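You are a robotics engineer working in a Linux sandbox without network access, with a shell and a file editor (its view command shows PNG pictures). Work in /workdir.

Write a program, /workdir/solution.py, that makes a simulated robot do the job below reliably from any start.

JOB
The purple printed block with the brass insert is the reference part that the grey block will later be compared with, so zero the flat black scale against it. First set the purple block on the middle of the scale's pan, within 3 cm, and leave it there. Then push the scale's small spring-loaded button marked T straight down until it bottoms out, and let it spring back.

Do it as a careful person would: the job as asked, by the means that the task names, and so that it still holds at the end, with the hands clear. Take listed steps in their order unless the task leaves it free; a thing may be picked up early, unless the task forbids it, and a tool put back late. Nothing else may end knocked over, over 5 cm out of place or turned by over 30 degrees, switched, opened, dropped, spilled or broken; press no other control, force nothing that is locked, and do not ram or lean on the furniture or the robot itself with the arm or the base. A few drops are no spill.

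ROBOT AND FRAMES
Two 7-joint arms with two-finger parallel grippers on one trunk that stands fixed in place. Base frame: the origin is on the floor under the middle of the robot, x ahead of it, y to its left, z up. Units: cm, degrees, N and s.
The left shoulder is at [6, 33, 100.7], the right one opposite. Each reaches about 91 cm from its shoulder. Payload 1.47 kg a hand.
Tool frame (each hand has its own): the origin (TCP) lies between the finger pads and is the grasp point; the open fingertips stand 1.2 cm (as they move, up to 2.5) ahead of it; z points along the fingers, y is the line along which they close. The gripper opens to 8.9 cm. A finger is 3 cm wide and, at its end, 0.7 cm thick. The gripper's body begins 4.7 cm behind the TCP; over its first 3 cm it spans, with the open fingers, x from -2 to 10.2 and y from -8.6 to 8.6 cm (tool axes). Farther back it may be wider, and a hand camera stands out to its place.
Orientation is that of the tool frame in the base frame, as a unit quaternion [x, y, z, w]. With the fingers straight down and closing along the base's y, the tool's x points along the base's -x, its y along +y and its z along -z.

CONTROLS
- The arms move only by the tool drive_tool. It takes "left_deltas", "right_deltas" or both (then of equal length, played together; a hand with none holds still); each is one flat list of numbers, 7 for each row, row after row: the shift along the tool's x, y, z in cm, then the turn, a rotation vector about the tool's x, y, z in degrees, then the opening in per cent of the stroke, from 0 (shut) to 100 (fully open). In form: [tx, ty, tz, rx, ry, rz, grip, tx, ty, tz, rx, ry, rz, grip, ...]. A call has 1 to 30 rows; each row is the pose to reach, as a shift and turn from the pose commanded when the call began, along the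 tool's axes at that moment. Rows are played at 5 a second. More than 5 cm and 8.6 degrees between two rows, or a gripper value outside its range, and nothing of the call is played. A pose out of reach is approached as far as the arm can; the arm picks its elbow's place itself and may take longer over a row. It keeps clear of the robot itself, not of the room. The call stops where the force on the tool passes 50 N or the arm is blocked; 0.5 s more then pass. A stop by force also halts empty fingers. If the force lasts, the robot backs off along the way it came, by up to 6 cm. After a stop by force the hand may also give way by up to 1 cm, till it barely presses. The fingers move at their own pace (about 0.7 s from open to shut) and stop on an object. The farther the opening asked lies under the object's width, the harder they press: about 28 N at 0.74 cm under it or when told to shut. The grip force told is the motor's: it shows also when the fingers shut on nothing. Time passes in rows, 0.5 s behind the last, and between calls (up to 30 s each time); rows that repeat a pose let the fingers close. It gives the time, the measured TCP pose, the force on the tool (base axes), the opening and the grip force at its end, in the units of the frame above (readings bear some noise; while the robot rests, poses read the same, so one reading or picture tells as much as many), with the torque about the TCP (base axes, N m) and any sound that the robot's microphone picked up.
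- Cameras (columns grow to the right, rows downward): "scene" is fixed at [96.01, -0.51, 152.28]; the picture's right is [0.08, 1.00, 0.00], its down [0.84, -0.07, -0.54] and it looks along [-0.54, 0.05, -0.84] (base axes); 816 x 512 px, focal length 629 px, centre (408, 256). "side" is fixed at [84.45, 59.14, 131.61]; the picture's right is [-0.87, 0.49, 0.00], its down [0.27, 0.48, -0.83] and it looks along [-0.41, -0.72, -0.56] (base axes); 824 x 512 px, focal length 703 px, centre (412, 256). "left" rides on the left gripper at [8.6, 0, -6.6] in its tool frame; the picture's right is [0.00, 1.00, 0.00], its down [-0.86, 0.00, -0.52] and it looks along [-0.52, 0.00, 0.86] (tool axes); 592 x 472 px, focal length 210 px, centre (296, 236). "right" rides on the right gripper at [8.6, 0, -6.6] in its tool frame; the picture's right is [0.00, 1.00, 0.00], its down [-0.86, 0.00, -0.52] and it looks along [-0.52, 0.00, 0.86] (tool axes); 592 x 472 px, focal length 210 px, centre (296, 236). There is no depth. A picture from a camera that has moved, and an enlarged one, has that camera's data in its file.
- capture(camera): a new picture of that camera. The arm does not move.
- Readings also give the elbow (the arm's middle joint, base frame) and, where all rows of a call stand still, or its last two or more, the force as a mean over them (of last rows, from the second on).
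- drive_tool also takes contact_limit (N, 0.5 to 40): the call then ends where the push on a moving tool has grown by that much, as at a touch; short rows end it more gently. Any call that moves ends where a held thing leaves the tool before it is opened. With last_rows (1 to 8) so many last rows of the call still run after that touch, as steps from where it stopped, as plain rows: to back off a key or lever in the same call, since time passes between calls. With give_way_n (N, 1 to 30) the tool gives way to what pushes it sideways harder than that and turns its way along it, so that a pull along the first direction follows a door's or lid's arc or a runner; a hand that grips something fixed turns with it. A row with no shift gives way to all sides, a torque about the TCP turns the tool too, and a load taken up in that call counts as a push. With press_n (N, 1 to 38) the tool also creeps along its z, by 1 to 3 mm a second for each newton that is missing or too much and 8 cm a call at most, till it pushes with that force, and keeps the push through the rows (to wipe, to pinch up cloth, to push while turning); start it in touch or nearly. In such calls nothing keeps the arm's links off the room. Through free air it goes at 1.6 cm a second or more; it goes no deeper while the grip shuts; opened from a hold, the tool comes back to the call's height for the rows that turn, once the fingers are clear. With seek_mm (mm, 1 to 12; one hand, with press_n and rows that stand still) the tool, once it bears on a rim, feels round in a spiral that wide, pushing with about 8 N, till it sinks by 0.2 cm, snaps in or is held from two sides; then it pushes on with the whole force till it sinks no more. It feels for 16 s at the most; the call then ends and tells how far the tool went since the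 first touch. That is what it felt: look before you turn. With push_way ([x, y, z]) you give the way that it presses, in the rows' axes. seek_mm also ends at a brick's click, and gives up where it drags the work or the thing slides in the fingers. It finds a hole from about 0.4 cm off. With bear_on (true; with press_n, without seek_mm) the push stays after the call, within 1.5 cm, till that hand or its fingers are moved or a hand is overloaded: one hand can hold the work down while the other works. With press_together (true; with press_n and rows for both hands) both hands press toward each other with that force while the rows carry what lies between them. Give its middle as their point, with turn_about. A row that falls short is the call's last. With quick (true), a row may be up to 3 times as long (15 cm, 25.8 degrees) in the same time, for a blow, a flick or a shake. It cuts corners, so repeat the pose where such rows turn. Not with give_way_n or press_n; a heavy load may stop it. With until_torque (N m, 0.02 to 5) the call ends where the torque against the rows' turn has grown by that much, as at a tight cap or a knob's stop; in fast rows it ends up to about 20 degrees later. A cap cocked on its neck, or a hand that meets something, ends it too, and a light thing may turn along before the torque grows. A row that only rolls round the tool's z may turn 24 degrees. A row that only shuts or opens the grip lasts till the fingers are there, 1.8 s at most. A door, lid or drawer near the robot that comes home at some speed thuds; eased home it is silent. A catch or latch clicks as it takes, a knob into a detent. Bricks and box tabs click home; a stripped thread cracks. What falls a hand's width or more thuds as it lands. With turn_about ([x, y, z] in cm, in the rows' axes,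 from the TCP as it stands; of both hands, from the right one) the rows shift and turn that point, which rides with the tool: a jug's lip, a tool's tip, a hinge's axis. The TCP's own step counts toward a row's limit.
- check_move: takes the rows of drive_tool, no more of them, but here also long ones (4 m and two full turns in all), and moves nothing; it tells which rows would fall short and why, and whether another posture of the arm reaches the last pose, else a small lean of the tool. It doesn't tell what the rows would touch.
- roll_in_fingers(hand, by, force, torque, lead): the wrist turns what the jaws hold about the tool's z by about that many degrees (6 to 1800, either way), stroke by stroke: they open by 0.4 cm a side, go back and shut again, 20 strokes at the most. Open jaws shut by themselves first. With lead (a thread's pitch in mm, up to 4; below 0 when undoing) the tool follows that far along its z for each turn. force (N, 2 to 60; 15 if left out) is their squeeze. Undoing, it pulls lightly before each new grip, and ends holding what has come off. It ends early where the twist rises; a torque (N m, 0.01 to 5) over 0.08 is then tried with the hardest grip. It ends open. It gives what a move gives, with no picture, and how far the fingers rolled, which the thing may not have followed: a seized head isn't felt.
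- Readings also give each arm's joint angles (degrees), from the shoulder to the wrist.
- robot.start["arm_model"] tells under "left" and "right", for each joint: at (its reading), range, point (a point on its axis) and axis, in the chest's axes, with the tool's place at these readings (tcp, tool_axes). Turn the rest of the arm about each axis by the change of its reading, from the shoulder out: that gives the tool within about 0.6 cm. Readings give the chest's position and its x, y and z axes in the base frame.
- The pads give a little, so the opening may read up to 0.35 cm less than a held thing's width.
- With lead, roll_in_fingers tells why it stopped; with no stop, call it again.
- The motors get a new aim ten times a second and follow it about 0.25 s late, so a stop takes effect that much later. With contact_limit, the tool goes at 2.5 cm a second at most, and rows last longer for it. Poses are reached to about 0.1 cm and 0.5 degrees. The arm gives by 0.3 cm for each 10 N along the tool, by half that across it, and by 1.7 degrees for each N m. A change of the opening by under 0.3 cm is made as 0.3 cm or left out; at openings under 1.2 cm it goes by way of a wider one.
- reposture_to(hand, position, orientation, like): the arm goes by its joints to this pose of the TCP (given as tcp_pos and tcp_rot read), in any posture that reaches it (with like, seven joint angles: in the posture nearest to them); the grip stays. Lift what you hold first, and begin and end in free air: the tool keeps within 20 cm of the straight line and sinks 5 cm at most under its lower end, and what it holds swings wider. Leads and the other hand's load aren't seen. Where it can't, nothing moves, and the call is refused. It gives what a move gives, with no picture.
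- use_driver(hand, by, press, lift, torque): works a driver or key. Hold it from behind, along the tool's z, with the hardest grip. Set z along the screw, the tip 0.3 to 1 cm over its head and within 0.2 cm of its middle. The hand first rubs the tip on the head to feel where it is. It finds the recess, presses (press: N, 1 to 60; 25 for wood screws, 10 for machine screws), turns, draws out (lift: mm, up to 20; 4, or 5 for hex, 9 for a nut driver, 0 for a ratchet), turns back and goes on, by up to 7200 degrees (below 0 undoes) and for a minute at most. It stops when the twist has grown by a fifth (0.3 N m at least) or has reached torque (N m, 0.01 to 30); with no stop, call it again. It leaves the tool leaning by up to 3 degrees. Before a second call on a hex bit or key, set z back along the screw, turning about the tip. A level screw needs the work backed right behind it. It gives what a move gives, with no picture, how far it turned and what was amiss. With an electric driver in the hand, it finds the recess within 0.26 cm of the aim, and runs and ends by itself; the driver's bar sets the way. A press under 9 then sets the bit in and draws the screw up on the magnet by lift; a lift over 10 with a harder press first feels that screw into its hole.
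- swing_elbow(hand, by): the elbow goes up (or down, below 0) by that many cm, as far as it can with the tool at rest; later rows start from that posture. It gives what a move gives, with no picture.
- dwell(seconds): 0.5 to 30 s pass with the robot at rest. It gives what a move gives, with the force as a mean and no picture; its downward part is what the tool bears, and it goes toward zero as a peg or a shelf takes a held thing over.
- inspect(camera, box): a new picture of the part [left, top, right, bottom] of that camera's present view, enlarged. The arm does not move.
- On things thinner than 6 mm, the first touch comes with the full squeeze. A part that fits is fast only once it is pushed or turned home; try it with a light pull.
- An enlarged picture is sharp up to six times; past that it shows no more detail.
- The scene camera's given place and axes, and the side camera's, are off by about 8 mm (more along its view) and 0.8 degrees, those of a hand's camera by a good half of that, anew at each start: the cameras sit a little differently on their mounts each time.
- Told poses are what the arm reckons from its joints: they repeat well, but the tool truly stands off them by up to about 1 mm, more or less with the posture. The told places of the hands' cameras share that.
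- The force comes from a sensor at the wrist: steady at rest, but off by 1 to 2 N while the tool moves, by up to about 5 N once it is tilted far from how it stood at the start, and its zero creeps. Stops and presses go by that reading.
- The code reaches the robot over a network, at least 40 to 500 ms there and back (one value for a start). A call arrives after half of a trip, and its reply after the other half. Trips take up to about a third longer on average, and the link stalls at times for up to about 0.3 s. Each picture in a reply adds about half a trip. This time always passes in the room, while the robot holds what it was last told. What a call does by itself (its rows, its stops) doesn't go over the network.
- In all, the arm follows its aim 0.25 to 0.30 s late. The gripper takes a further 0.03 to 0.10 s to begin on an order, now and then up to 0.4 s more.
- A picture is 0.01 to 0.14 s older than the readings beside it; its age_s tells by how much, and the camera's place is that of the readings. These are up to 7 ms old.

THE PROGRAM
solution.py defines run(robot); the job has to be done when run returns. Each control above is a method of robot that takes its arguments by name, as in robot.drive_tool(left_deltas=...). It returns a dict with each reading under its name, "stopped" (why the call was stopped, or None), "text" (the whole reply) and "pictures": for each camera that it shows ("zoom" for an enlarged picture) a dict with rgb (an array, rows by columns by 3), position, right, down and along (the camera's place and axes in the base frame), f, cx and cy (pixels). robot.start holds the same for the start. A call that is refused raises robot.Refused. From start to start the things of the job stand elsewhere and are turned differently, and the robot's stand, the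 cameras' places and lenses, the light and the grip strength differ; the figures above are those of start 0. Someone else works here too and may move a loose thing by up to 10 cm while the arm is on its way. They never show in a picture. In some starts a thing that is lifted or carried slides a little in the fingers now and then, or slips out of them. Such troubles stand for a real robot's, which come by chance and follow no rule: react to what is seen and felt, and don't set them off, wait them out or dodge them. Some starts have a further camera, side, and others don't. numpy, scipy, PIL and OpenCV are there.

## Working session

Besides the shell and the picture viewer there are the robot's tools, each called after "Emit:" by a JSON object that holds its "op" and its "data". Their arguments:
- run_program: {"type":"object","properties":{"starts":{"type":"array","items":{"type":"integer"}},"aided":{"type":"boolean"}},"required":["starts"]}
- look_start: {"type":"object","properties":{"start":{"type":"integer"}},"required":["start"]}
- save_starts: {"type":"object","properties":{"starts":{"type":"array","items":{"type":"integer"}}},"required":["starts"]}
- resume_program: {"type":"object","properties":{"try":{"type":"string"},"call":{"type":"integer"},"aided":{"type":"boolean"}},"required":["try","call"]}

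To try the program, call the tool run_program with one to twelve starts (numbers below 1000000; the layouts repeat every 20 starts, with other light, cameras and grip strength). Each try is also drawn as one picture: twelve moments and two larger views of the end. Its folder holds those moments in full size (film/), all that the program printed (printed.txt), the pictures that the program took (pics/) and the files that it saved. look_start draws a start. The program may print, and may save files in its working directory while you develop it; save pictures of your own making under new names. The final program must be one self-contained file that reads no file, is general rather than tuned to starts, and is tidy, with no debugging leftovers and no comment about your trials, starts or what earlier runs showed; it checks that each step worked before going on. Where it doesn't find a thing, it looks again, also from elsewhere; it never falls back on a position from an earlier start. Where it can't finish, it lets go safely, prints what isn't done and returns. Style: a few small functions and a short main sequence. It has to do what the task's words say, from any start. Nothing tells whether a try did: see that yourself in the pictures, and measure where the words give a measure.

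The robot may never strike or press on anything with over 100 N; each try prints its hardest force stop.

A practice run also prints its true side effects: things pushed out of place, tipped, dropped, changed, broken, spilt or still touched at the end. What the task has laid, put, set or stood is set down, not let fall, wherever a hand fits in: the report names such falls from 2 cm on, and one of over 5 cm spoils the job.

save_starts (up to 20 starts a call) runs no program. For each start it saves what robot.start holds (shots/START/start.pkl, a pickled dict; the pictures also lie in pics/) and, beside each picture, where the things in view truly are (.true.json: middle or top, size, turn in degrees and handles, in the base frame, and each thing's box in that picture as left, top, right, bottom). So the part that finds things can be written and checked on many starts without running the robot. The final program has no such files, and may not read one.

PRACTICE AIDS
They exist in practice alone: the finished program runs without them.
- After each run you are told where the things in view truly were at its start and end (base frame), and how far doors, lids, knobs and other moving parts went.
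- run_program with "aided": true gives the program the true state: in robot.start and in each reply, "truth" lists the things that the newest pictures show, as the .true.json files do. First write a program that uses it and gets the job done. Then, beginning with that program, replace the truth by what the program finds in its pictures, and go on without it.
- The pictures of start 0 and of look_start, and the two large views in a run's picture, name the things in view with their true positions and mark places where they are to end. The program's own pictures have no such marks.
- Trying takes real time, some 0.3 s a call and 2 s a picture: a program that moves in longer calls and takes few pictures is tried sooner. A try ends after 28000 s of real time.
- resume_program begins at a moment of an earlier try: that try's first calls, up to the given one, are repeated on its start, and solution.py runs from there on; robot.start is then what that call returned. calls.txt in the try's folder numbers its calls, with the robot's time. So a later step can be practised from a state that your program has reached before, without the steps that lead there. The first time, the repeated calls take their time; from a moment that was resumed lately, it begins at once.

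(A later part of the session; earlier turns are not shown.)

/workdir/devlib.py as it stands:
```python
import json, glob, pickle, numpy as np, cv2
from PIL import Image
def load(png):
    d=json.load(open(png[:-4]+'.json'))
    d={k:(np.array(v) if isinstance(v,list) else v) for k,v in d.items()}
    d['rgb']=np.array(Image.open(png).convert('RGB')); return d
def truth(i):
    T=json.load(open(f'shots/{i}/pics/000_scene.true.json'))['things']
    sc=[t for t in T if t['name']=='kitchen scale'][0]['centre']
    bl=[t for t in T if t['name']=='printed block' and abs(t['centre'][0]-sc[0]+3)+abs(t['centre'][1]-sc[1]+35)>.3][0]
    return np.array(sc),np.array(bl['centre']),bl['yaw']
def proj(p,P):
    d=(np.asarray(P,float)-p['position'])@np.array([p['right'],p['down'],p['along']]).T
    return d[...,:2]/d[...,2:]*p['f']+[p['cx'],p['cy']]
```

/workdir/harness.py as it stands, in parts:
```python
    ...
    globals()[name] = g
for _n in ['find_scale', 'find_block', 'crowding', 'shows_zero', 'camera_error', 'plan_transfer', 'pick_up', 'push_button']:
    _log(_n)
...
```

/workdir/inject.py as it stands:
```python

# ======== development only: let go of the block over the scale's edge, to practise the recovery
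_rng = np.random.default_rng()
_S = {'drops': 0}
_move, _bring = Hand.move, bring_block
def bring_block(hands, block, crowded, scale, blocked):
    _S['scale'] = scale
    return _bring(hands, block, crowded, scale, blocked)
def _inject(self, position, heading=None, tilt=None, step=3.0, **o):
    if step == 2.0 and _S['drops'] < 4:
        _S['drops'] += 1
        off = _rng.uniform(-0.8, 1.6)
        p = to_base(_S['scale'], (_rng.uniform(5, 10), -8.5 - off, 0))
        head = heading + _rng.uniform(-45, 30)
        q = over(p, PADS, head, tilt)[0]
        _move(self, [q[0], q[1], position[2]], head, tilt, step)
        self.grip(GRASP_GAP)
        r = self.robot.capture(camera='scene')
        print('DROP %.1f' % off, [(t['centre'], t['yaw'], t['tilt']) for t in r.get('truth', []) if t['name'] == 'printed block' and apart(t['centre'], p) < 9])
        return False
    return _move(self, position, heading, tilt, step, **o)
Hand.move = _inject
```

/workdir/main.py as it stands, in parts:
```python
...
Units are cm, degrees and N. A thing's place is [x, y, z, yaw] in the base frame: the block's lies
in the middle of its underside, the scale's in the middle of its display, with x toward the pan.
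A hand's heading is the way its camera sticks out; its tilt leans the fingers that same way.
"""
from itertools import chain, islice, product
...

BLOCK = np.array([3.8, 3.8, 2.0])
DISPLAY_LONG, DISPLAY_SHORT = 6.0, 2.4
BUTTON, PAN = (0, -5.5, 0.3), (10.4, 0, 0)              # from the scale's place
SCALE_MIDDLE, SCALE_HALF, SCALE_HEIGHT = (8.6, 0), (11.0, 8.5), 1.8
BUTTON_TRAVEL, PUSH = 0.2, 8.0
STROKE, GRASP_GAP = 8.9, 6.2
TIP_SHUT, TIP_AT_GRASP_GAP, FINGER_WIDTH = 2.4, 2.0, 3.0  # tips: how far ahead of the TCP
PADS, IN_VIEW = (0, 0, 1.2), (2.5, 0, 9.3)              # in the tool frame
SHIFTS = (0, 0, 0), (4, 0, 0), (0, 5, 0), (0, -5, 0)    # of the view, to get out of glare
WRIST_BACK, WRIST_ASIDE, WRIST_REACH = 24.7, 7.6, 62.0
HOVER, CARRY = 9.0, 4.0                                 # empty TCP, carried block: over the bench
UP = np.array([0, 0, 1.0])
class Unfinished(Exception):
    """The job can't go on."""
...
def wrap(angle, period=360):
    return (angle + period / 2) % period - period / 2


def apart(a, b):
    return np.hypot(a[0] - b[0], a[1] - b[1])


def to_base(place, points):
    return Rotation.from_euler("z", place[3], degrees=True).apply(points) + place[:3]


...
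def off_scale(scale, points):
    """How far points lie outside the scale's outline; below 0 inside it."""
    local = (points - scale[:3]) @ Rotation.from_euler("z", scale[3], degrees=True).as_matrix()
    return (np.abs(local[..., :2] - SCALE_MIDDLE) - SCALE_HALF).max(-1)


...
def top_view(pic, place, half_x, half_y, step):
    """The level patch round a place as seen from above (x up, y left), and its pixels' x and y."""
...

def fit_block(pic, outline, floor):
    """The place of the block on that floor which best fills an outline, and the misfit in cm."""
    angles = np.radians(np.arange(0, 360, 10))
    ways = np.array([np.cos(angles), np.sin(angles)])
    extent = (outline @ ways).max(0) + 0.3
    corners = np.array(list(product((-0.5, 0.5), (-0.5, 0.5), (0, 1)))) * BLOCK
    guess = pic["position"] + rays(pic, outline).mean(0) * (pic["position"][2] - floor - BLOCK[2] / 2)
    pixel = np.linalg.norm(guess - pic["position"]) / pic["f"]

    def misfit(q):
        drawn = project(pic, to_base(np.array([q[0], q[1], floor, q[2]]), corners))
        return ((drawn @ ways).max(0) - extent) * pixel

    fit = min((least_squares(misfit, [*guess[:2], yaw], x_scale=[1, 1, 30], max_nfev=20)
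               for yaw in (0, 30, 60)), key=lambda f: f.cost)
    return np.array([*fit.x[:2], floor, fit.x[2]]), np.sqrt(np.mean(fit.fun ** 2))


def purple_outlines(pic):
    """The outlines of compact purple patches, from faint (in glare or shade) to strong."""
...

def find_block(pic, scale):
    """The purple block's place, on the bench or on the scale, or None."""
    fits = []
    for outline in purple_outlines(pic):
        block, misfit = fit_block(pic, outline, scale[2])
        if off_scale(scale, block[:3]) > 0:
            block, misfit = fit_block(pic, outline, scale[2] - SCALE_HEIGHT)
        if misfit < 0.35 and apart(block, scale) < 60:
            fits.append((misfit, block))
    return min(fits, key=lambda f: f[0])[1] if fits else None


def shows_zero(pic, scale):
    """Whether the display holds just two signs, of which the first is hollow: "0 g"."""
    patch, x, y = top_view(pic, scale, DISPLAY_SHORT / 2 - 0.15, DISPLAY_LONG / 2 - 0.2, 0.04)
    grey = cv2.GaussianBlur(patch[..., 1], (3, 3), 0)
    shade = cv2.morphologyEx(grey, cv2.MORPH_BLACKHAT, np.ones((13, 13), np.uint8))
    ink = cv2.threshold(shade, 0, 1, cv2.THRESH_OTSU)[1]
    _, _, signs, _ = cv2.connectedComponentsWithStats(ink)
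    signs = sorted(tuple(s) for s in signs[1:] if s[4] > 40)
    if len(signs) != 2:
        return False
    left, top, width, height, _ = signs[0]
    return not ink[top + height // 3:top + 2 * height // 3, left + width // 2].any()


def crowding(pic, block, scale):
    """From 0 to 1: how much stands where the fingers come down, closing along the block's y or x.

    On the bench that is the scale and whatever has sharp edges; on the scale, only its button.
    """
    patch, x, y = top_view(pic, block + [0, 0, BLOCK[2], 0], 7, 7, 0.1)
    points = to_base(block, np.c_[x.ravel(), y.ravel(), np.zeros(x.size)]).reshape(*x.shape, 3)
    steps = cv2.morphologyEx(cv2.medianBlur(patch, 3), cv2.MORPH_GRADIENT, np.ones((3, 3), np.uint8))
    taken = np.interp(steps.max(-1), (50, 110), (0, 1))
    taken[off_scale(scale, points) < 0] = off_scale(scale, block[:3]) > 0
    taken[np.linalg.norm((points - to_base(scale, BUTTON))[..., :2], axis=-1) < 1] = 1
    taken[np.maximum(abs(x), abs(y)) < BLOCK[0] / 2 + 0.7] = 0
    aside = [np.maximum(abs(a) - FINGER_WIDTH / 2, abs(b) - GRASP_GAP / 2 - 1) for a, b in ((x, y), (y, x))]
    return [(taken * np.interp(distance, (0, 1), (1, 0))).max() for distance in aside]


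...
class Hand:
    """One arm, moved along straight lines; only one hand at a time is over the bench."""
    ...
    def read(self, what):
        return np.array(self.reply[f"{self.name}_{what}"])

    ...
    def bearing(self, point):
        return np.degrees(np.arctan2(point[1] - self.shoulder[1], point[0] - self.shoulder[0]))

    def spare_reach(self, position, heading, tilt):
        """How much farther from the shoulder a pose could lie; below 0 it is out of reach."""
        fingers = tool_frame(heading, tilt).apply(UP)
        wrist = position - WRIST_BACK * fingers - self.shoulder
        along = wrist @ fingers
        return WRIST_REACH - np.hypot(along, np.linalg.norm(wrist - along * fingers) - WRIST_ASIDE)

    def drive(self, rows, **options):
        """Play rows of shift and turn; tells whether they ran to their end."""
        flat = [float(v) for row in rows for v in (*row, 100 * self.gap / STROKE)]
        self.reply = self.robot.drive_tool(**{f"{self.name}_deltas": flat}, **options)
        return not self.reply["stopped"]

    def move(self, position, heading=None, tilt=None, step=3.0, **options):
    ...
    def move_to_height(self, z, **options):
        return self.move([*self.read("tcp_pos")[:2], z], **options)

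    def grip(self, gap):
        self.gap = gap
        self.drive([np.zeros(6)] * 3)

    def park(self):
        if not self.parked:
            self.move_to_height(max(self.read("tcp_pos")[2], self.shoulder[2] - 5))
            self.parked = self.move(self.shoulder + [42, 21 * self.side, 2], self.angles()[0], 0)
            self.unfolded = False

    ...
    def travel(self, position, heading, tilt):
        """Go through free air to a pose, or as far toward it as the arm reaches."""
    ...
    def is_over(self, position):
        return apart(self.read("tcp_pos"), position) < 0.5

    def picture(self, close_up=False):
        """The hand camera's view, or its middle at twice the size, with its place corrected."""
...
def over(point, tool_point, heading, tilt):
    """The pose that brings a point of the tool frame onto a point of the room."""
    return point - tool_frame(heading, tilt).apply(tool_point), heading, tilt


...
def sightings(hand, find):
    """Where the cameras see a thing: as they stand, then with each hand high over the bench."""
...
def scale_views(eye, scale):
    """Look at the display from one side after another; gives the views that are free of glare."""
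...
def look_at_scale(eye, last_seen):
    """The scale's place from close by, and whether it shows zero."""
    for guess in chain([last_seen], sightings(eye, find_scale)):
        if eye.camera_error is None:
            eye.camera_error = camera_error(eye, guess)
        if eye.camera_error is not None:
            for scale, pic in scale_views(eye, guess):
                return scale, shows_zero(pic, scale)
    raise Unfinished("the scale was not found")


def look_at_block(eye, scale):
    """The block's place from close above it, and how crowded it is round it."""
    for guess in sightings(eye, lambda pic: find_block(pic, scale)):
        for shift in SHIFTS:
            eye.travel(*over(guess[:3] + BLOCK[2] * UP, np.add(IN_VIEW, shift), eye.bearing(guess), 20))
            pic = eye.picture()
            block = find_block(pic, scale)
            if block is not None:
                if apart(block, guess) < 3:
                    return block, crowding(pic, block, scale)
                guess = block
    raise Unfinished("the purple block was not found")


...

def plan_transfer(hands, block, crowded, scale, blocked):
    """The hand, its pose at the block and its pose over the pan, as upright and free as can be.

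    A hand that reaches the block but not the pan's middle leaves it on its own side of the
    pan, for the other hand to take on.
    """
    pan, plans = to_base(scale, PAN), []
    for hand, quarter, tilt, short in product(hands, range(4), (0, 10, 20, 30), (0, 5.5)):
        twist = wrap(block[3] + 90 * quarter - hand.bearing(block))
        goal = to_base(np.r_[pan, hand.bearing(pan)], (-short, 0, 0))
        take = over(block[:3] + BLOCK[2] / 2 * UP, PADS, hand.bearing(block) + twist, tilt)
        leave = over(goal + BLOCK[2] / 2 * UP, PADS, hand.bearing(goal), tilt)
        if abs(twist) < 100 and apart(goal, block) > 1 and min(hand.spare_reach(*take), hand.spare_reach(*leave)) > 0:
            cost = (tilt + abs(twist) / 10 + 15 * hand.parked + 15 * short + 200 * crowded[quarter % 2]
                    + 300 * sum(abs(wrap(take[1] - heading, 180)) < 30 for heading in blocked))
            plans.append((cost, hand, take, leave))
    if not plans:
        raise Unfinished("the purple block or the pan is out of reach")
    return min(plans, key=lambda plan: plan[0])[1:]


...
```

View /tmp/m.png

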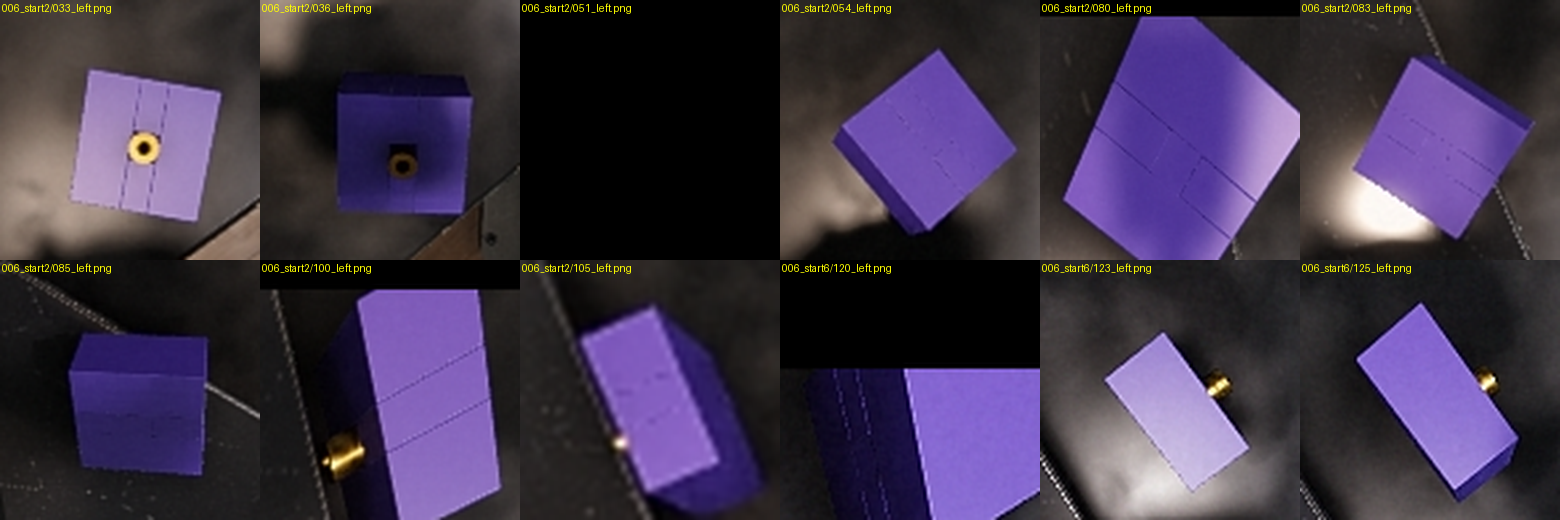

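```bash
cd /workdir && python3 - <<'E'
s=open('main.py').read()
def rep(a,b,n=1):
    global s
    assert s.count(a)>=1,a
    s=s.replace(a,b)
rep('''in the middle of its underside, the scale's in the middle of its display, with x toward the pan.
''','''in the middle of its underside, the scale's in the middle of its display, with x toward the pan.
The block's fifth number is how it lies: UPRIGHT, ON_SIDE (with its insert along x) or OVERTURNED.
''')
rep('''BLOCK = np.array([3.8, 3.8, 2.0])
''','''BLOCK = np.array([3.8, 3.8, 2.0])
UPRIGHT, ON_SIDE, OVERTURNED = range(3)
''')
rep("HOVER, CARRY = 9.0, 4.0                                 # empty TCP, carried block: over the bench",
    "HOVER, CARRY = 9.0, 3.2                                 # heights of the empty TCP, the carried block\nRIGHTING = 55                                           # a turn after which the block tips on by itself")
rep('''def fit_block(pic, outline, floor):
    """The place of the block on that floor which best fills an outline, and the misfit in cm."""''',
'''def fit_box(pic, outline, size, floor):
    """The place of a box on that floor which best fills an outline, and the misfit in cm."""''')
rep("(0, 1)))) * BLOCK\n","(0, 1)))) * size\n")
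rep("floor - BLOCK[2] / 2)\n    pixel","floor - size[2] / 2)\n    pixel")
rep("for yaw in (0, 30, 60))","for yaw in (0, 60, 120))")
a=s.index("def find_block"); b=s.index("def shows_zero")
s=s[:a]+'''def brassiness(pic, box, point, reach):
    """How much greener than blue it gets round a point of the box: purple stays well below 0."""
    patch = top_view(pic, np.r_[to_base(box, point), box[3]], reach, reach, 0.05)[0].astype(int)
    return np.percentile(patch[..., 1] - patch[..., 2], 98)


def find_block(pic, scale):
    """The purple block's place, on the bench or on the scale, and how it lies; or None."""
    fits = []
    for outline, size in product(purple_outlines(pic), (BLOCK, BLOCK[::-1])):
        box, misfit = fit_box(pic, outline, size, scale[2])
        if off_scale(scale, box[:3]) > 0:
            box, misfit = fit_box(pic, outline, size, scale[2] - SCALE_HEIGHT)
        if misfit < 0.35 and apart(box, scale) < 60:
            fits.append((misfit * size[2], box, size))
    if not fits:
        return None
    _, box, size = min(fits, key=lambda f: f[0])
    if size is BLOCK:
        return np.r_[box, UPRIGHT if brassiness(pic, box, BLOCK * UP, 1.3) > -8 else OVERTURNED]
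    ahead, behind = (brassiness(pic, box, (x, 0, size[2] / 2), 0.3) for x in (1.4, -1.4))
    return np.r_[box[:3], box[3] + 180 * (behind > ahead), ON_SIDE]


'''+s[b:]
rep("top_view(pic, block + [0, 0, BLOCK[2], 0], 7, 7, 0.1)","top_view(pic, block[:4] + [0, 0, BLOCK[2], 0], 7, 7, 0.1)")
rep('''    """The scale's place from close by, and whether it shows zero."""''','''    """The scale's place from close by."""''')
rep('''            for scale, pic in scale_views(eye, guess):
                return scale, shows_zero(pic, scale)''','''            for scale, _ in scale_views(eye, guess):
                return scale''')
rep('''    """The block's place from close above it, and how crowded it is round it."""''','''    """The block's place from close above it, as two views agree, and how crowded it is round it."""''')
rep("if apart(block, guess) < 3:","if apart(block, guess) < 3 and block[4] == guess[4]:")
a=s.index("def plan_transfer")
s=s[:a]+'''def grips(block):
    """The ways to take the block by two sides: the heading, and the tilts to add at both ends.

    The insert is never squeezed, and a change of tilt on the way rights a block that fell over.
    """
    if block[4] == ON_SIDE:
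        return [(0, 0, RIGHTING), (2, RIGHTING, 0)]
    return [(quarter, 0, RIGHTING * (block[4] == OVERTURNED)) for quarter in range(4)]


def plan_transfer(hands, block, crowded, scale, blocked):
    """The hand, its pose at the block and its pose over the pan, as upright and free as can be.

    A hand that reaches the block but not the pan's middle leaves it on its own side of the
    pan, for the other hand to take on. Right beside the scale, the fingers keep a little outward.
    """
    pan, room, plans = to_base(scale, PAN), off_scale(scale, block[:3]), []
    spot = block[:3] + (0 < room < 4.2) * (off_scale(scale, block[:3] + np.eye(3)) - room)
    for hand, (quarter, first, last), tilt, short in product(hands, grips(block), range(0, 51, 10), (0, 5.5)):
        twist = wrap(block[3] + 90 * quarter - hand.bearing(block))
        goal = to_base(np.r_[pan, hand.bearing(pan)], (-short, 0, 0))
        take = over(spot + BLOCK[2] / 2 * UP, PADS, hand.bearing(block) + twist, tilt + first)
        leave = over(goal + BLOCK[2] / 2 * UP, PADS, hand.bearing(goal), tilt + last)
        useful = apart(goal, block) > 1 or first != last
        if useful and abs(twist) < 100 and hand.reaches(*take) and hand.reaches(*leave):
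            cost = (tilt + abs(twist) / 10 + 15 * hand.parked + 15 * short + 200 * crowded[quarter % 2]
                    + 300 * sum(abs(wrap(take[1] - heading, 180)) < 30 for heading in blocked))
            plans.append((cost, hand, take, leave))
    if not plans:
        raise Unfinished("the purple block or the pan is out of reach")
    return min(plans, key=lambda plan: plan[0])[1:]


def holds_block(hand):
    return abs(hand.read("finger_gap") - BLOCK[0]) < 0.6 and hand.read("grasp_force") > 5


def pick_up(hand, block, scale, take, blocked):
    """Grip the block by its sides, just over what it stands on; tells whether it is held."""
    position, heading, tilt = take
    hand.gap = GRASP_GAP
    hand.travel([*position[:2], block[2] + HOVER], heading, tilt)
    seen = find_block(hand.picture(), scale)
    if seen is not None and (apart(seen, block) > 2 or abs(wrap(seen[3] - block[3], 90)) > 20):
        return False
    lean = np.radians(tilt)
    touch = block[2] + TIP_AT_GRASP_GAP * np.cos(lean) + FINGER_WIDTH / 2 * np.sin(lean)
    hand.move([*position[:2], touch + 3.8], heading, tilt)
    if hand.is_over(position):
        hand.move_to_height(touch - 1.2, step=0.25, contact_limit=3)
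    height = hand.read("tcp_pos")[2]
    stands_tall = block[4] != UPRIGHT or 0 < off_scale(scale, block[:3]) < 1.8
    if height > touch + 1 + SCALE_HEIGHT * stands_tall:
        blocked.append(heading)
        return False
    hand.move_to_height(height + 0.7)
    hand.grip(0)
    return holds_block(hand)


def bring_block(hands, block, crowded, scale, blocked):
    """Carry the block low to the pan and lower it till it bears; ends with the hand open and raised."""
    hand, take, (position, heading, tilt) = plan_transfer(hands, block, crowded, scale, blocked)
    if pick_up(hand, block, scale, take, blocked):
        blocked.clear()
        height = hand.read("tcp_pos")[2]
        if hand.move_to_height(height + CARRY, step=1.0) and holds_block(hand):
            hand.move([*position[:2], height + CARRY], heading, tilt, step=2.0)
        if holds_block(hand):
            hand.move_to_height(height - CARRY, step=0.2, contact_limit=3)
    if hand.gap == 0 and hand.read("finger_gap") > 1:
        hand.grip(GRASP_GAP)
    hand.move_to_height(scale[2] + HOVER)
    hand.grip(STROKE)


def push_button(hand, scale):
    """Push T straight down with the shut fingertips; tells whether it was felt to bottom out."""
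    button = to_base(scale, BUTTON)
    bottom, heading = button[2] - BUTTON_TRAVEL + TIP_SHUT, hand.bearing(button)
    hand.gap = 0
    hand.travel([*button[:2], bottom + 6], heading, 0)
    hand.grip(0)
    hand.move([*button[:2], bottom + 2], heading, 0, step=1.5)
    if not hand.is_over(button):
        raise Unfinished("the T button is out of reach")
    free = hand.read("ft_force")[2]
    touched = not hand.move([*button[:2], bottom - 1.5], heading, 0, step=0.15, contact_limit=3)
    pushed = False
    if touched and abs(hand.read("tcp_pos")[2] - bottom) < 1.5:
        hand.drive([np.zeros(6)] * 8, press_n=PUSH)
        pushed = hand.read("ft_force")[2] - free > 0.7 * PUSH
    hand.move_to_height(scale[2] + HOVER, step=1.5)
    hand.grip(STROKE)
    return pushed


def zero_scale(eye, scale):
    """Push T where the scale now stands; tells whether it bottomed out and the display shows zero."""
    scale = look_at_scale(eye, scale)
    return push_button(eye, scale) and any(shows_zero(pic, seen) for seen, pic in islice(scale_views(eye, scale), 3))


def run(robot):
    hands = left, right = Hand(robot, "left"), Hand(robot, "right")
    left.other, right.other = right, left
    blocked, placed, zeroed = [], False, False
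    try:
        scale = next(sightings(left, find_scale), None)
        if scale is None:
            raise Unfinished("the scale was not found")
        eye = min(hands, key=lambda hand: apart(hand.shoulder, scale))
        for _ in range(14):
            scale = look_at_scale(eye, scale)
            block, crowded = look_at_block(eye, scale)
            placed = apart(block, to_base(scale, PAN)) < 2 and block[4] == UPRIGHT
            if not placed:
                zeroed = False
                bring_block(hands, block, crowded, scale, blocked)
            elif not zeroed:
                zeroed = zero_scale(eye, scale)
            else:
                print("Done: the purple block is on the middle of the pan and the scale shows zero.")
                break
        else:
            raise Unfinished("too many tries failed")
    except (Unfinished, robot.Refused) as reason:
        print(f"Not done: {'zeroing the scale' if placed else 'placing the block, zeroing the scale'} ({reason}).")
    for hand in hands:
        hand.park()
'''
rep('''    def drive(self, rows, **options):''','''    def reaches(self, position, heading, tilt):
        return tilt <= MOST_TILT and self.spare_reach(position, heading, tilt) > 0

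    def drive(self, rows, **options):''')
rep("WRIST_BACK, WRIST_ASIDE, WRIST_REACH = 24.7, 7.6, 62.0","WRIST_BACK, WRIST_ASIDE, WRIST_REACH, MOST_TILT = 24.7, 7.6, 62.0, 75")
open('main.py','w').write(s)
E
cat > t6.py <<'E'
import sys,glob,json,numpy as np,time
from devlib import *
import main as M
np.set_printoptions(precision=2,suppress=True)
for d,sc in (('runs/006_start2',[64.4,10,76.8,0]),('runs/006_start6',[54.4,15,76.8,0])):
    for f in sorted(glob.glob(d+'/pics/*.png')):
        if 'zoom' in f: continue
        p=load(f); t=time.time()
        print(f[5:],M.find_block(p,np.array(sc,float)), round(time.time()-t,2))
E
python3 t6.py | head -120; python3 - <<'E'
import pickle
s=pickle.load(open('/workdir/shots/0/start.pkl','rb'))
print(s['arm_model']['left']['range'])
E
```

```text
006_start2/pics/000_left.png [ 65.16 -12.43  75.    47.91   2.  ] 0.15
006_start2/pics/000_right.png [ 64.   -12.82  75.    43.97   2.  ] 0.12
006_start2/pics/000_scene.png [ 64.2  -13.19  75.   134.44   0.  ] 0.11
006_start2/pics/000_side.png [ 64.25 -12.84  75.    39.64   0.  ] 0.12
006_start2/pics/001_left.png [ 65.16 -12.41  75.   131.33   2.  ] 0.15
006_start2/pics/020_left.png None 0.15
006_start2/pics/021_scene.png [ 64.19 -13.18  75.   134.51   0.  ] 0.12
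006_start2/pics/023_left.png [ 63.87 -12.87  75.    43.39   0.  ] 0.13
006_start2/pics/025_left.png [58.83 -7.01 75.   43.03  0.  ] 0.15
006_start2/pics/031_left.png [ 58.62  -7.23  75.   131.66   0.  ] 0.21
006_start2/pics/033_left.png [ 58.73  -7.08  75.   133.6    0.  ] 0.14
006_start2/pics/036_left.png [58.72 -6.94 75.   43.19  0.  ] 0.16
006_start2/pics/046_scene.png [ 74.09  -6.28  75.   106.8    2.  ] 0.1
006_start2/pics/051_left.png None 0.0
006_start2/pics/052_scene.png [74.05 -6.27 75.   10.26  2.  ] 0.1
006_start2/pics/054_left.png [73.93 -6.13 75.    8.09  2.  ] 0.11
006_start2/pics/061_right.png [75.03 -6.5  75.   11.01  2.  ] 0.1
006_start2/pics/071_scene.png [71.35  2.49 76.8  32.92  2.  ] 0.05
006_start2/pics/080_left.png [71.14  2.73 76.8  36.3   2.  ] 0.06
006_start2/pics/083_left.png [ 71.35   2.64  76.8  122.61   2.  ] 0.07
006_start2/pics/085_left.png [71.25  3.02 76.8  33.31  2.  ] 0.04
006_start2/pics/095_scene.png None 0.12
006_start2/pics/100_left.png None 0.16
006_start2/pics/101_scene.png [70.99 -0.53 75.   89.77  1.  ] 0.14
006_start2/pics/102_right.png None 0.23
006_start2/pics/103_side.png [71.21 -0.84 75.   88.8   1.  ] 0.17
006_start2/pics/105_left.png [70.65 -0.61 75.   85.44  1.  ] 0.11
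006_start2/pics/107_left.png [70.74 -0.69 75.   87.23  1.  ] 0.15
006_start2/pics/114_right.png [71.55 -0.66 75.   90.35  1.  ] 0.12
006_start2/pics/116_right.png [ 71.61  -1.19  75.   269.4    1.  ] 0.1
006_start6/pics/000_left.png [ 58.46  -0.43  75.   103.3    0.  ] 0.12
006_start6/pics/000_right.png [ 57.41  -0.51  75.   106.19   0.  ] 0.09
006_start6/pics/000_scene.png [ 56.85  -1.52  75.   105.91   0.  ] 0.22
006_start6/pics/000_side.png [56.72 -0.21 75.   14.31  0.  ] 0.11
006_start6/pics/001_left.png [ 58.46  -0.44  75.   103.66   0.  ] 0.12
006_start6/pics/020_left.png [ 56.81  -0.72  75.   106.08   0.  ] 0.12
006_start6/pics/022_left.png [ 56.78  -0.56  75.   105.04   0.  ] 0.14
006_start6/pics/025_left.png [56.95  0.1  75.   16.2   0.  ] 0.15
006_start6/pics/036_left.png [ 49.43   1.26  75.   101.16   0.  ] 0.17
006_start6/pics/038_left.png [49.6   1.58 75.   12.45  0.  ] 0.13
006_start6/pics/041_left.png [49.5   0.94 75.   12.89  0.  ] 0.16
006_start6/pics/051_scene.png [59.8   6.72 75.   33.73  0.  ] 0.24
006_start6/pics/056_left.png [ 60.73   6.6   76.8  127.7    0.  ] 0.04
006_start6/pics/059_left.png [60.9   6.52 76.8  36.72  0.  ] 0.1
006_start6/pics/061_left.png [60.85  7.09 76.8  35.77  0.  ] 0.1
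006_start6/pics/072_scene.png [60.75  2.33 75.   80.13  0.  ] 0.25
006_start6/pics/077_left.png None 0.14
006_start6/pics/079_scene.png [60.77  2.36 75.   80.78  0.  ] 0.23
006_start6/pics/081_left.png [60.85  3.3  75.   78.69  0.  ] 0.16
006_start6/pics/084_left.png [61.32  4.11 75.   78.84  0.  ] 0.12
006_start6/pics/094_scene.png [60.51  2.05 75.   88.34  0.  ] 0.23
006_start6/pics/099_left.png None 0.13
006_start6/pics/100_scene.png [60.49  2.05 75.   88.78  0.  ] 0.24
006_start6/pics/102_left.png [60.5   3.03 75.   -3.6   0.  ] 0.12
006_start6/pics/104_left.png [60.94  3.81 75.   86.75  0.  ] 0.12
006_start6/pics/115_scene.png [ 61.13   1.19  75.   277.4    1.  ] 0.24
006_start6/pics/120_left.png None 0.15
006_start6/pics/121_scene.png [ 61.07   1.23  75.   279.22   1.  ] 0.24
006_start6/pics/123_left.png [ 61.13   2.22  75.   277.89   1.  ] 0.14
006_start6/pics/125_left.png [ 61.09   2.25  75.   278.44   1.  ] 0.13
006_start6/pics/127_left.png [ 61.07   2.15  75.   276.04   1.  ] 0.11
006_start6/pics/129_left.png [ 61.04   2.25  75.   276.58   1.  ] 0.13
006_start6/pics/131_right.png None 0.57
006_start6/pics/132_side.png [61.17  2.51 75.   93.13  1.  ] 0.14
006_start6/pics/134_left.png [ 61.11   2.23  75.   277.61   1.  ] 0.13
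006_start6/pics/136_left.png [ 61.09   2.26  75.   277.98   1.  ] 0.14
006_start6/pics/138_left.png [ 61.07   2.14  75.   276.28   1.  ] 0.11
006_start6/pics/140_left.png [ 61.07   2.23  75.   276.56   1.  ] 0.13
006_start6/pics/143_left.png [ 61.05   2.14  75.   275.07   1.  ] 0.14
006_start6/pics/145_left.png [ 61.09   2.22  75.   277.43   1.  ] 0.14
006_start6/pics/147_left.png [ 61.11   2.19  75.   278.12   1.  ] 0.13
006_start6/pics/149_left.png [ 61.09   2.14  75.   276.26   1.  ] 0.11
006_start6/pics/151_left.png [ 61.12   2.22  75.   276.94   1.  ] 0.14
006_start6/pics/154_left.png [61.17  2.   75.   96.26  1.  ] 0.2
006_start6/pics/156_left.png [ 61.09   2.19  75.   276.99   1.  ] 0.14
006_start6/pics/158_left.png [ 61.09   2.24  75.   277.76   1.  ] 0.14
006_start6/pics/160_left.png [ 61.01   2.18  75.   275.87   1.  ] 0.15
006_start6/pics/162_left.png [ 61.12   2.22  75.   276.53   1.  ] 0.14
006_start6/pics/169_right.png [ 61.84   2.28  75.   276.85   1.  ] 0.13
006_start6/pics/171_right.png [ 61.79   2.28  75.   277.62   1.  ] 0.11
006_start6/pics/177_left.png [ 61.11   2.2   75.   277.28   1.  ] 0.14
006_start6/pics/179_left.png [ 61.12   2.24  75.   278.31   1.  ] 0.14
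006_start6/pics/181_left.png [ 61.08   2.17  75.   277.34   1.  ] 0.11
006_start6/pics/183_left.png [ 61.12   2.21  75.   276.92   1.  ] 0.14
[[-175.0, 175.0], [-116.0, 118.0], [-175.0, 175.0], [-3.0, 181.0], [-175.0, 175.0], [-95.0, 178.0], [-175.0, 175.0]]
```

```bash
cd /workdir && sed -i "s/_S\['drops'\] < 4/_S['drops'] < 2/; s/_rng.uniform(-0.8, 1.6)/_rng.uniform(-0.3, 1.0)/" inject.py && sed -i "s/'pick_up', 'push_button'\]/'pick_up', 'push_button', 'brassiness']/" harness.py && cat main.py inject.py harness.py > solution.py; python3 -c "import solution"
```

```text
(no output)
```

Emit:
{"op": "run_program", "data": {"starts": [2,6,3,4], "aided": true}}

```text
start 2: the program ran to its end; ended at 121 s after 92 calls; force stops 0; side effects: none; picture: runs/007_start2/film.png
truly, at the start (base frame, cm): printed block middle [64.4, -12.8, 76.0], turned -138.0 degrees; kitchen scale pan top [74.8, 10.0, 76.8], turned -90.0 degrees; kitchen scale tare button middle [64.4, 4.5, 76.9], slid to -0.0 (shut 0.0, open 0.2); large brass insert middle [70.0, -25.0, 77.2], slid to 0.0 (shut 0.0, open 0.6); large brass insert middle [64.4, -12.8, 77.2], slid to 0.0 (shut 0.0, open 0.6); printed block middle [70.0, -25.0, 76.0], turned -90.0 degrees; glue stick middle [84.5, -39.0, 79.8], turned -90.0 degrees; filament end middle [84.9, -29.5, 75.2], turned -82.0 degrees; pliers middle [83.7, -12.2, 75.8], turned -86.0 degrees; kitchen scale middle [73.0, 10.0, 75.9], turned -90.0 degrees; press handle middle [97.1, -12.0, 95.4], slid to -0.0 (shut 0.0, open 5.8)
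truly, at the end (base frame, cm): printed block middle [73.9, 10.3, 77.8], turned -19.0 degrees; kitchen scale pan top [74.8, 10.0, 76.8], turned -90.0 degrees; kitchen scale tare button middle [64.4, 4.5, 76.9], slid to -0.0 (shut 0.0, open 0.2); screw gauge middle [65.9, -79.8, 75.1], turned -40.0 degrees; large brass insert middle [70.0, -25.0, 77.2], slid to 0.0 (shut 0.0, open 0.6); 50 mm screw middle [73.5, -78.1, 75.2], turned -176.0 degrees; small round motor middle [81.8, -67.4, 76.0], turned -88.0 degrees
truly, parts that move: kitchen scale tare button slides from 0 (shut) to 2 (open) mm: -0 at the start, -0 to 2 on the way, -0 at the end; large brass insert slides from 0 (shut) to 6 (open) mm: 0 at the start, 0 to 0 on the way, 0 at the end; press handle slides from 0 (shut) to 58 (open) mm: -0 at the start, -0 to -0 on the way, -0 at the end; insert press switch turns from -12 (shut) to 12 (open) degrees: -12 at the start, -12 to -12 on the way, -12 at the end
    pick_up -> True
DROP 0.9 [([72.2, -1.7, 76.0], -176.0, 0)]
    pick_up -> True
DROP 0.3 [([69.7, -2.5, 76.0], -87.0, 0)]
    pick_up -> True
    push_button -> True
Done: the purple block is on the middle of the pan and the scale shows zero.

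start 6: the program ran to its end; ended at 135 s after 99 calls; force stops 0; side effects: none; picture: runs/007_start6/film.png
truly, at the start (base frame, cm): printed block middle [57.5, -0.5, 76.0], turned 15.0 degrees; kitchen scale pan top [64.8, 15.0, 76.8], turned -90.0 degrees; kitchen scale tare button middle [54.4, 9.5, 76.9], slid to -0.0 (shut 0.0, open 0.2); large brass insert middle [60.0, -20.0, 77.2], slid to 0.0 (shut 0.0, open 0.6); printed block middle [60.0, -20.0, 76.0], turned -90.0 degrees; large brass insert middle [57.5, -0.5, 77.2], slid to 0.0 (shut 0.0, open 0.6); glue stick middle [74.5, -34.0, 79.8], turned -90.0 degrees; kitchen scale middle [63.0, 15.0, 75.9], turned -90.0 degrees; filament end middle [74.9, -24.5, 75.2], turned -82.0 degrees; pliers middle [73.7, -7.2, 75.8], turned -86.0 degrees; press handle middle [87.1, -7.0, 95.4], slid to -0.0 (shut 0.0, open 5.8); sponge middle [77.0, 32.0, 76.6]; steel parts dish middle [85.0, -37.5, 76.6], turned -90.0 degrees; failed print middle [89.0, -21.2, 75.6], turned -115.0 degrees; iron's lead middle [91.9, -2.7, 97.2]; sanding block middle [77.0, 47.0, 76.5], turned -86.0 degrees
truly, at the end (base frame, cm): printed block middle [63.7, 15.4, 77.8], turned 163.0 degrees; kitchen scale pan top [64.8, 15.0, 76.8], turned -90.0 degrees; kitchen scale tare button middle [54.4, 9.5, 76.9], slid to -0.0 (shut 0.0, open 0.2); 34 mm screw middle [59.2, -68.5, 75.2], turned 51.0 degrees; 34 mm screw middle [57.0, -71.3, 75.2], turned -4.0 degrees; 35 mm screw middle [55.2, -72.4, 75.2], turned -19.0 degrees; brass standoff middle [50.5, -75.3, 75.2], turned -158.0 degrees; screw gauge middle [56.0, -74.8, 75.1], turned -40.0 degrees; small round motor middle [71.8, -62.4, 76.0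], turned -88.0 degrees; 50 mm screw middle [63.5, -73.1, 75.2], turned -176.0 degrees; 48 mm screw middle [62.8, -74.2, 75.2], turned 168.0 degrees; purple spacer middle [70.8, -66.8, 75.3], turned -48.0 degrees; sanding block middle [77.0, 47.0, 76.5], turned -86.0 degrees; white gear middle [72.9, -70.9, 75.7], turned -108.0 degrees; label maker power button middle [80.2, -50.2, 79.0], slid to -0.0 (shut 0.0, open 0.2); glue stick middle [74.5, -34.0, 79.8], turned -90.0 degrees
truly, parts that move: kitchen scale tare button slides from 0 (shut) to 2 (open) mm: -0 at the start, -0 to 2 on the way, -0 at the end; large brass insert slides from 0 (shut) to 6 (open) mm: 0 at the start, 0 to 0 on the way, 0 at the end; press handle slides from 0 (shut) to 58 (open) mm: -0 at the start, -0 to -0 on the way, -0 at the end; label maker power button slides from 0 (shut) to 2 (open) mm: -0 at the start, -0 to -0 on the way, -0 at the end; label maker print button slides from 0 (shut) to 2 (open) mm: -0 at the start, -0 to -0 on the way, -0 at the end; insert press switch turns from -12 (shut) to 12 (open) degrees: -12 at the start, -12 to -12 on the way, -12 at the end; small printer door turns from 0 (shut) to 115 (open) degrees: 0 at the start, 0 to 0 on the way, 0 at the end
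    pick_up -> True
DROP -0.3 [([62.5, 6.8, 77.8], 48.0, 0)]
    pick_up -> False
    pick_up -> True
DROP 0.5 [([60.2, 4.2, 76.0], 95.0, 0)]
    pick_up -> True
    push_button -> True
Done: the purple block is on the middle of the pan and the scale shows zero.

start 3: the program ran to its end; ended at 164 s after 110 calls; force stops 0; side effects: none; picture: runs/007_start3/film.png
truly, at the start (base frame, cm): printed block middle [50.6, -16.9, 76.0], turned -74.0 degrees; kitchen scale pan top [64.8, 15.0, 76.8], turned -90.0 degrees; kitchen scale tare button middle [54.4, 9.5, 76.9], slid to -0.0 (shut 0.0, open 0.2); large brass insert middle [50.6, -16.9, 77.2], slid to 0.0 (shut 0.0, open 0.6); large brass insert middle [60.0, -20.0, 77.2], slid to 0.0 (shut 0.0, open 0.6); printed block middle [60.0, -20.0, 76.0], turned -90.0 degrees; kitchen scale middle [63.0, 15.0, 75.9], turned -90.0 degrees; glue stick middle [74.5, -34.0, 79.8], turned -90.0 degrees; filament end middle [74.9, -24.5, 75.2], turned -82.0 degrees; pliers middle [73.7, -7.2, 75.8], turned -86.0 degrees; sponge middle [77.0, 32.0, 76.6]; sanding block middle [77.0, 47.0, 76.5], turned -86.0 degrees; press handle middle [87.1, -7.0, 95.4], slid to -0.0 (shut 0.0, open 5.8)
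truly, at the end (base frame, cm): printed block middle [64.8, 15.0, 77.8], turned -17.0 degrees; kitchen scale pan top [64.8, 15.0, 76.8], turned -90.0 degrees; kitchen scale tare button middle [54.4, 9.5, 76.9], slid to -0.0 (shut 0.0, open 0.2); 34 mm screw middle [59.2, -68.5, 75.2], turned 51.0 degrees; 34 mm screw middle [57.0, -71.3, 75.2], turned -4.0 degrees; steel drive gear middle [68.5, -64.4, 75.4], turned -60.0 degrees; screw gauge middle [56.0, -74.8, 75.1], turned -40.0 degrees; small round motor middle [71.8, -62.4, 76.0], turned -88.0 degrees; 50 mm screw middle [63.5, -73.1, 75.2], turned -176.0 degrees; 48 mm screw middle [62.8, -74.2, 75.2], turned 168.0 degrees; purple spacer middle [70.8, -66.8, 75.3], turned -48.0 degrees; sanding block middle [77.0, 47.0, 76.5], turned -86.0 degrees; white gear middle [72.9, -70.9, 75.7], turned -108.0 degrees; label maker power button middle [80.2, -50.2, 79.0], slid to -0.0 (shut 0.0, open 0.2); label maker print button middle [81.6, -55.7, 79.0], slid to -0.0 (shut 0.0, open 0.2); label maker middle [78.9, -53.4, 77.5], turned -76.0 degrees
truly, parts that move: kitchen scale tare button slides from 0 (shut) to 2 (open) mm: -0 at the start, -0 to 2 on the way, -0 at the end; large brass insert slides from 0 (shut) to 6 (open) mm: 0 at the start, 0 to 0 on the way, 0 at the end; press handle slides from 0 (shut) to 58 (open) mm: -0 at the start, -0 to -0 on the way, -0 at the end; label maker print button slides from 0 (shut) to 2 (open) mm: -0 at the start, -0 to -0 on the way, -0 at the end; insert press switch turns from -12 (shut) to 12 (open) degrees: -12 at the start, -12 to -12 on the way, -12 at the end; label maker power button slides from 0 (shut) to 2 (open) mm: -0 at the start, -0 to -0 on the way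, -0 at the end
    pick_up -> False
    pick_up -> True
DROP -0.1 [([59.5, 6.7, 77.8], -20.0, 0)]
    pick_up -> True
DROP -0.2 [([62.9, 6.7, 77.8], -25.0, 0)]
    pick_up -> True
    push_button -> True
Done: the purple block is on the middle of the pan and the scale shows zero.

start 4: the program ran to its end; ended at 140 s after 103 calls; force stops 0; side effects: none; picture: runs/007_start4/film.png
truly, at the start (base frame, cm): printed block middle [64.3, -9.5, 76.0], turned 130.0 degrees; kitchen scale pan top [69.8, 5.0, 76.8], turned -90.0 degrees; kitchen scale tare button middle [59.4, -0.5, 76.9], slid to -0.0 (shut 0.0, open 0.2); large brass insert middle [64.3, -9.5, 77.2], slid to 0.0 (shut 0.0, open 0.6); large brass insert middle [65.0, -30.0, 77.2], slid to 0.0 (shut 0.0, open 0.6); kitchen scale middle [68.0, 5.0, 75.9], turned -90.0 degrees; printed block middle [65.0, -30.0, 76.0], turned -90.0 degrees; sponge middle [82.0, 22.0, 76.6]; sanding block middle [82.0, 37.0, 76.5], turned -86.0 degrees
truly, at the end (base frame, cm): printed block middle [69.8, 5.0, 77.8], turned -114.0 degrees; kitchen scale pan top [69.8, 5.0, 76.8], turned -90.0 degrees; kitchen scale tare button middle [59.4, -0.5, 76.9], slid to -0.0 (shut 0.0, open 0.2); large brass insert middle [65.0, -30.0, 77.2], slid to 0.0 (shut 0.0, open 0.6); printed block middle [65.0, -30.0, 76.0], turned -90.0 degrees; glue stick middle [79.5, -44.0, 79.8], turned -90.0 degrees; 34 mm screw middle [64.2, -78.5, 75.2], turned 51.0 degrees; 34 mm screw middle [62.0, -81.3, 75.2], turned -4.0 degrees; 35 mm screw middle [60.2, -82.4, 75.2], turned -19.0 degrees; brass standoff middle [55.5, -85.3, 75.2], turned -158.0 degrees; small round motor middle [76.8, -72.4,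 76.0], turned -88.0 degrees; screw gauge middle [60.9, -84.8, 75.1], turned -40.0 degrees
truly, parts that move: kitchen scale tare button slides from 0 (shut) to 2 (open) mm: -0 at the start, -0 to 2 on the way, -0 at the end; large brass insert slides from 0 (shut) to 6 (open) mm: 0 at the start, 0 to 0 on the way, 0 at the end; press handle slides from 0 (shut) to 58 (open) mm: -0 at the start, -0 to -0 on the way, -0 at the end; insert press switch turns from -12 (shut) to 12 (open) degrees: -12 at the start, -12 to -12 on the way, -12 at the end
    pick_up -> False
    pick_up -> True
DROP 0.2 [([68.8, -5.5, 76.8], 179.0, 30)]
    pick_up -> True
DROP 0.4 [([66.9, -2.8, 77.8], -129.0, 0)]
    pick_up -> True
    push_button -> True
Done: the purple block is on the middle of the pan and the scale shows zero.
```

```bash
cd /workdir && for s in 6 3 4; do grep -B7 "pick_up -> False" runs/007_start$s/log.txt | cut -c1-140 | grep -v brass; echo; done; sed -i "s/_rng.uniform(-0.3, 1.0)/_rng.uniform(0.0, 0.5)/; s/\[q\[0\], q\[1\], position\[2\]\]/[q[0], q[1], position[2] + 1.2]/" inject.py && python3 - <<'E'
s=open('/workdir/inject.py').read()
s=s.replace("_S['drops'] < 2:","_S['drops'] < 5 and _S['lie'] == 0:")
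s=s.replace("    _S['scale'] = scale\n","    _S['scale'] = scale\n    _S['lie'] = _S.get('lie', 0) + block[4]\n")
open('/workdir/inject.py','w').write(s)
E
cat main.py inject.py harness.py > solution.py; python3 -c "import solution"
```

```text
    find_block -> [ 62.51   6.73  76.87 138.66   0.  ]
    crowding -> (0.00, 0.00)
    plan_transfer -> (left, ([62.51  6.73 79.07], -41.34, 0), ([64.82 15.   79.07], -17.01, 0))
 38 t52.0 l n5 [62.56, 6.72, 85.86] F[-0.6, -0.1, 0.1] g6.19/0.0 j[59, 47, -50, 82, 37, 67, -37]  
      TRUTH printed block [67.7, 10.7, 77.8] 50.0 0
    find_block -> [ 67.64  10.71  76.87 -38.58   0.  ]
    pick_up -> False

    find_block -> [ 50.6  -16.91  75.08 107.53   0.  ]
 23 t29.7 l n3 [50.63, -16.89, 80.9] F[0.2, 0.1, 0.2] g6.2/0.1 j[75, 60, -47, 67, 43, 69, 46]  
      TRUTH printed block [48.6, -24.5, 76.0] -55.0 0
 24 t34.0 l n22 [50.69, -16.91, 77.06] F[0.3, 0.0, 0.8] g6.2/0.1 j[74, 62, -45, 68, 44, 65, 46] stopped in row 19 (left hand): the force on 
 25 t35.0 l n2 [50.63, -16.91, 77.77] F[0.1, 0.0, -0.2] g6.2/0.2 j[74, 62, -45, 68, 43, 66, 46]  
 26 t37.0 l n3 [50.63, -16.92, 77.77] F[0.1, 0.1, -0.1] g0.0/22.8 j[74, 62, -45, 68, 43, 66, 46]  
    pick_up -> False

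    find_block -> [64.23 -9.55 75.17 40.5   0.  ]
 23 t27.6 l n2 [64.15, -9.35, 81.16] F[0.2, -0.1, 0.1] g6.19/0.1 j[50, 56, -25, 65, 28, 54, -27]  
      TRUTH printed block [57.8, -8.9, 76.0] 124.0 0
 24 t31.9 l n21 [64.17, -9.42, 77.26] F[-0.1, 0.1, 1.1] g6.19/0.3 j[49, 59, -23, 65, 29, 50, -27] stopped in row 18 (left hand): the force o
      TRUTH printed block [54.6, -8.5, 76.0] 122.0 0
 25 t32.9 l n2 [64.16, -9.36, 77.94] F[0.2, 0.1, 0.0] g6.19/0.1 j[50, 58, -23, 65, 28, 50, -27]  
 26 t34.6 l n3 [64.16, -9.38, 77.95] F[0.3, 0.3, -0.4] g0.0/23.2 j[50, 58, -23, 65, 28, 50, -27]  
    pick_up -> False
```

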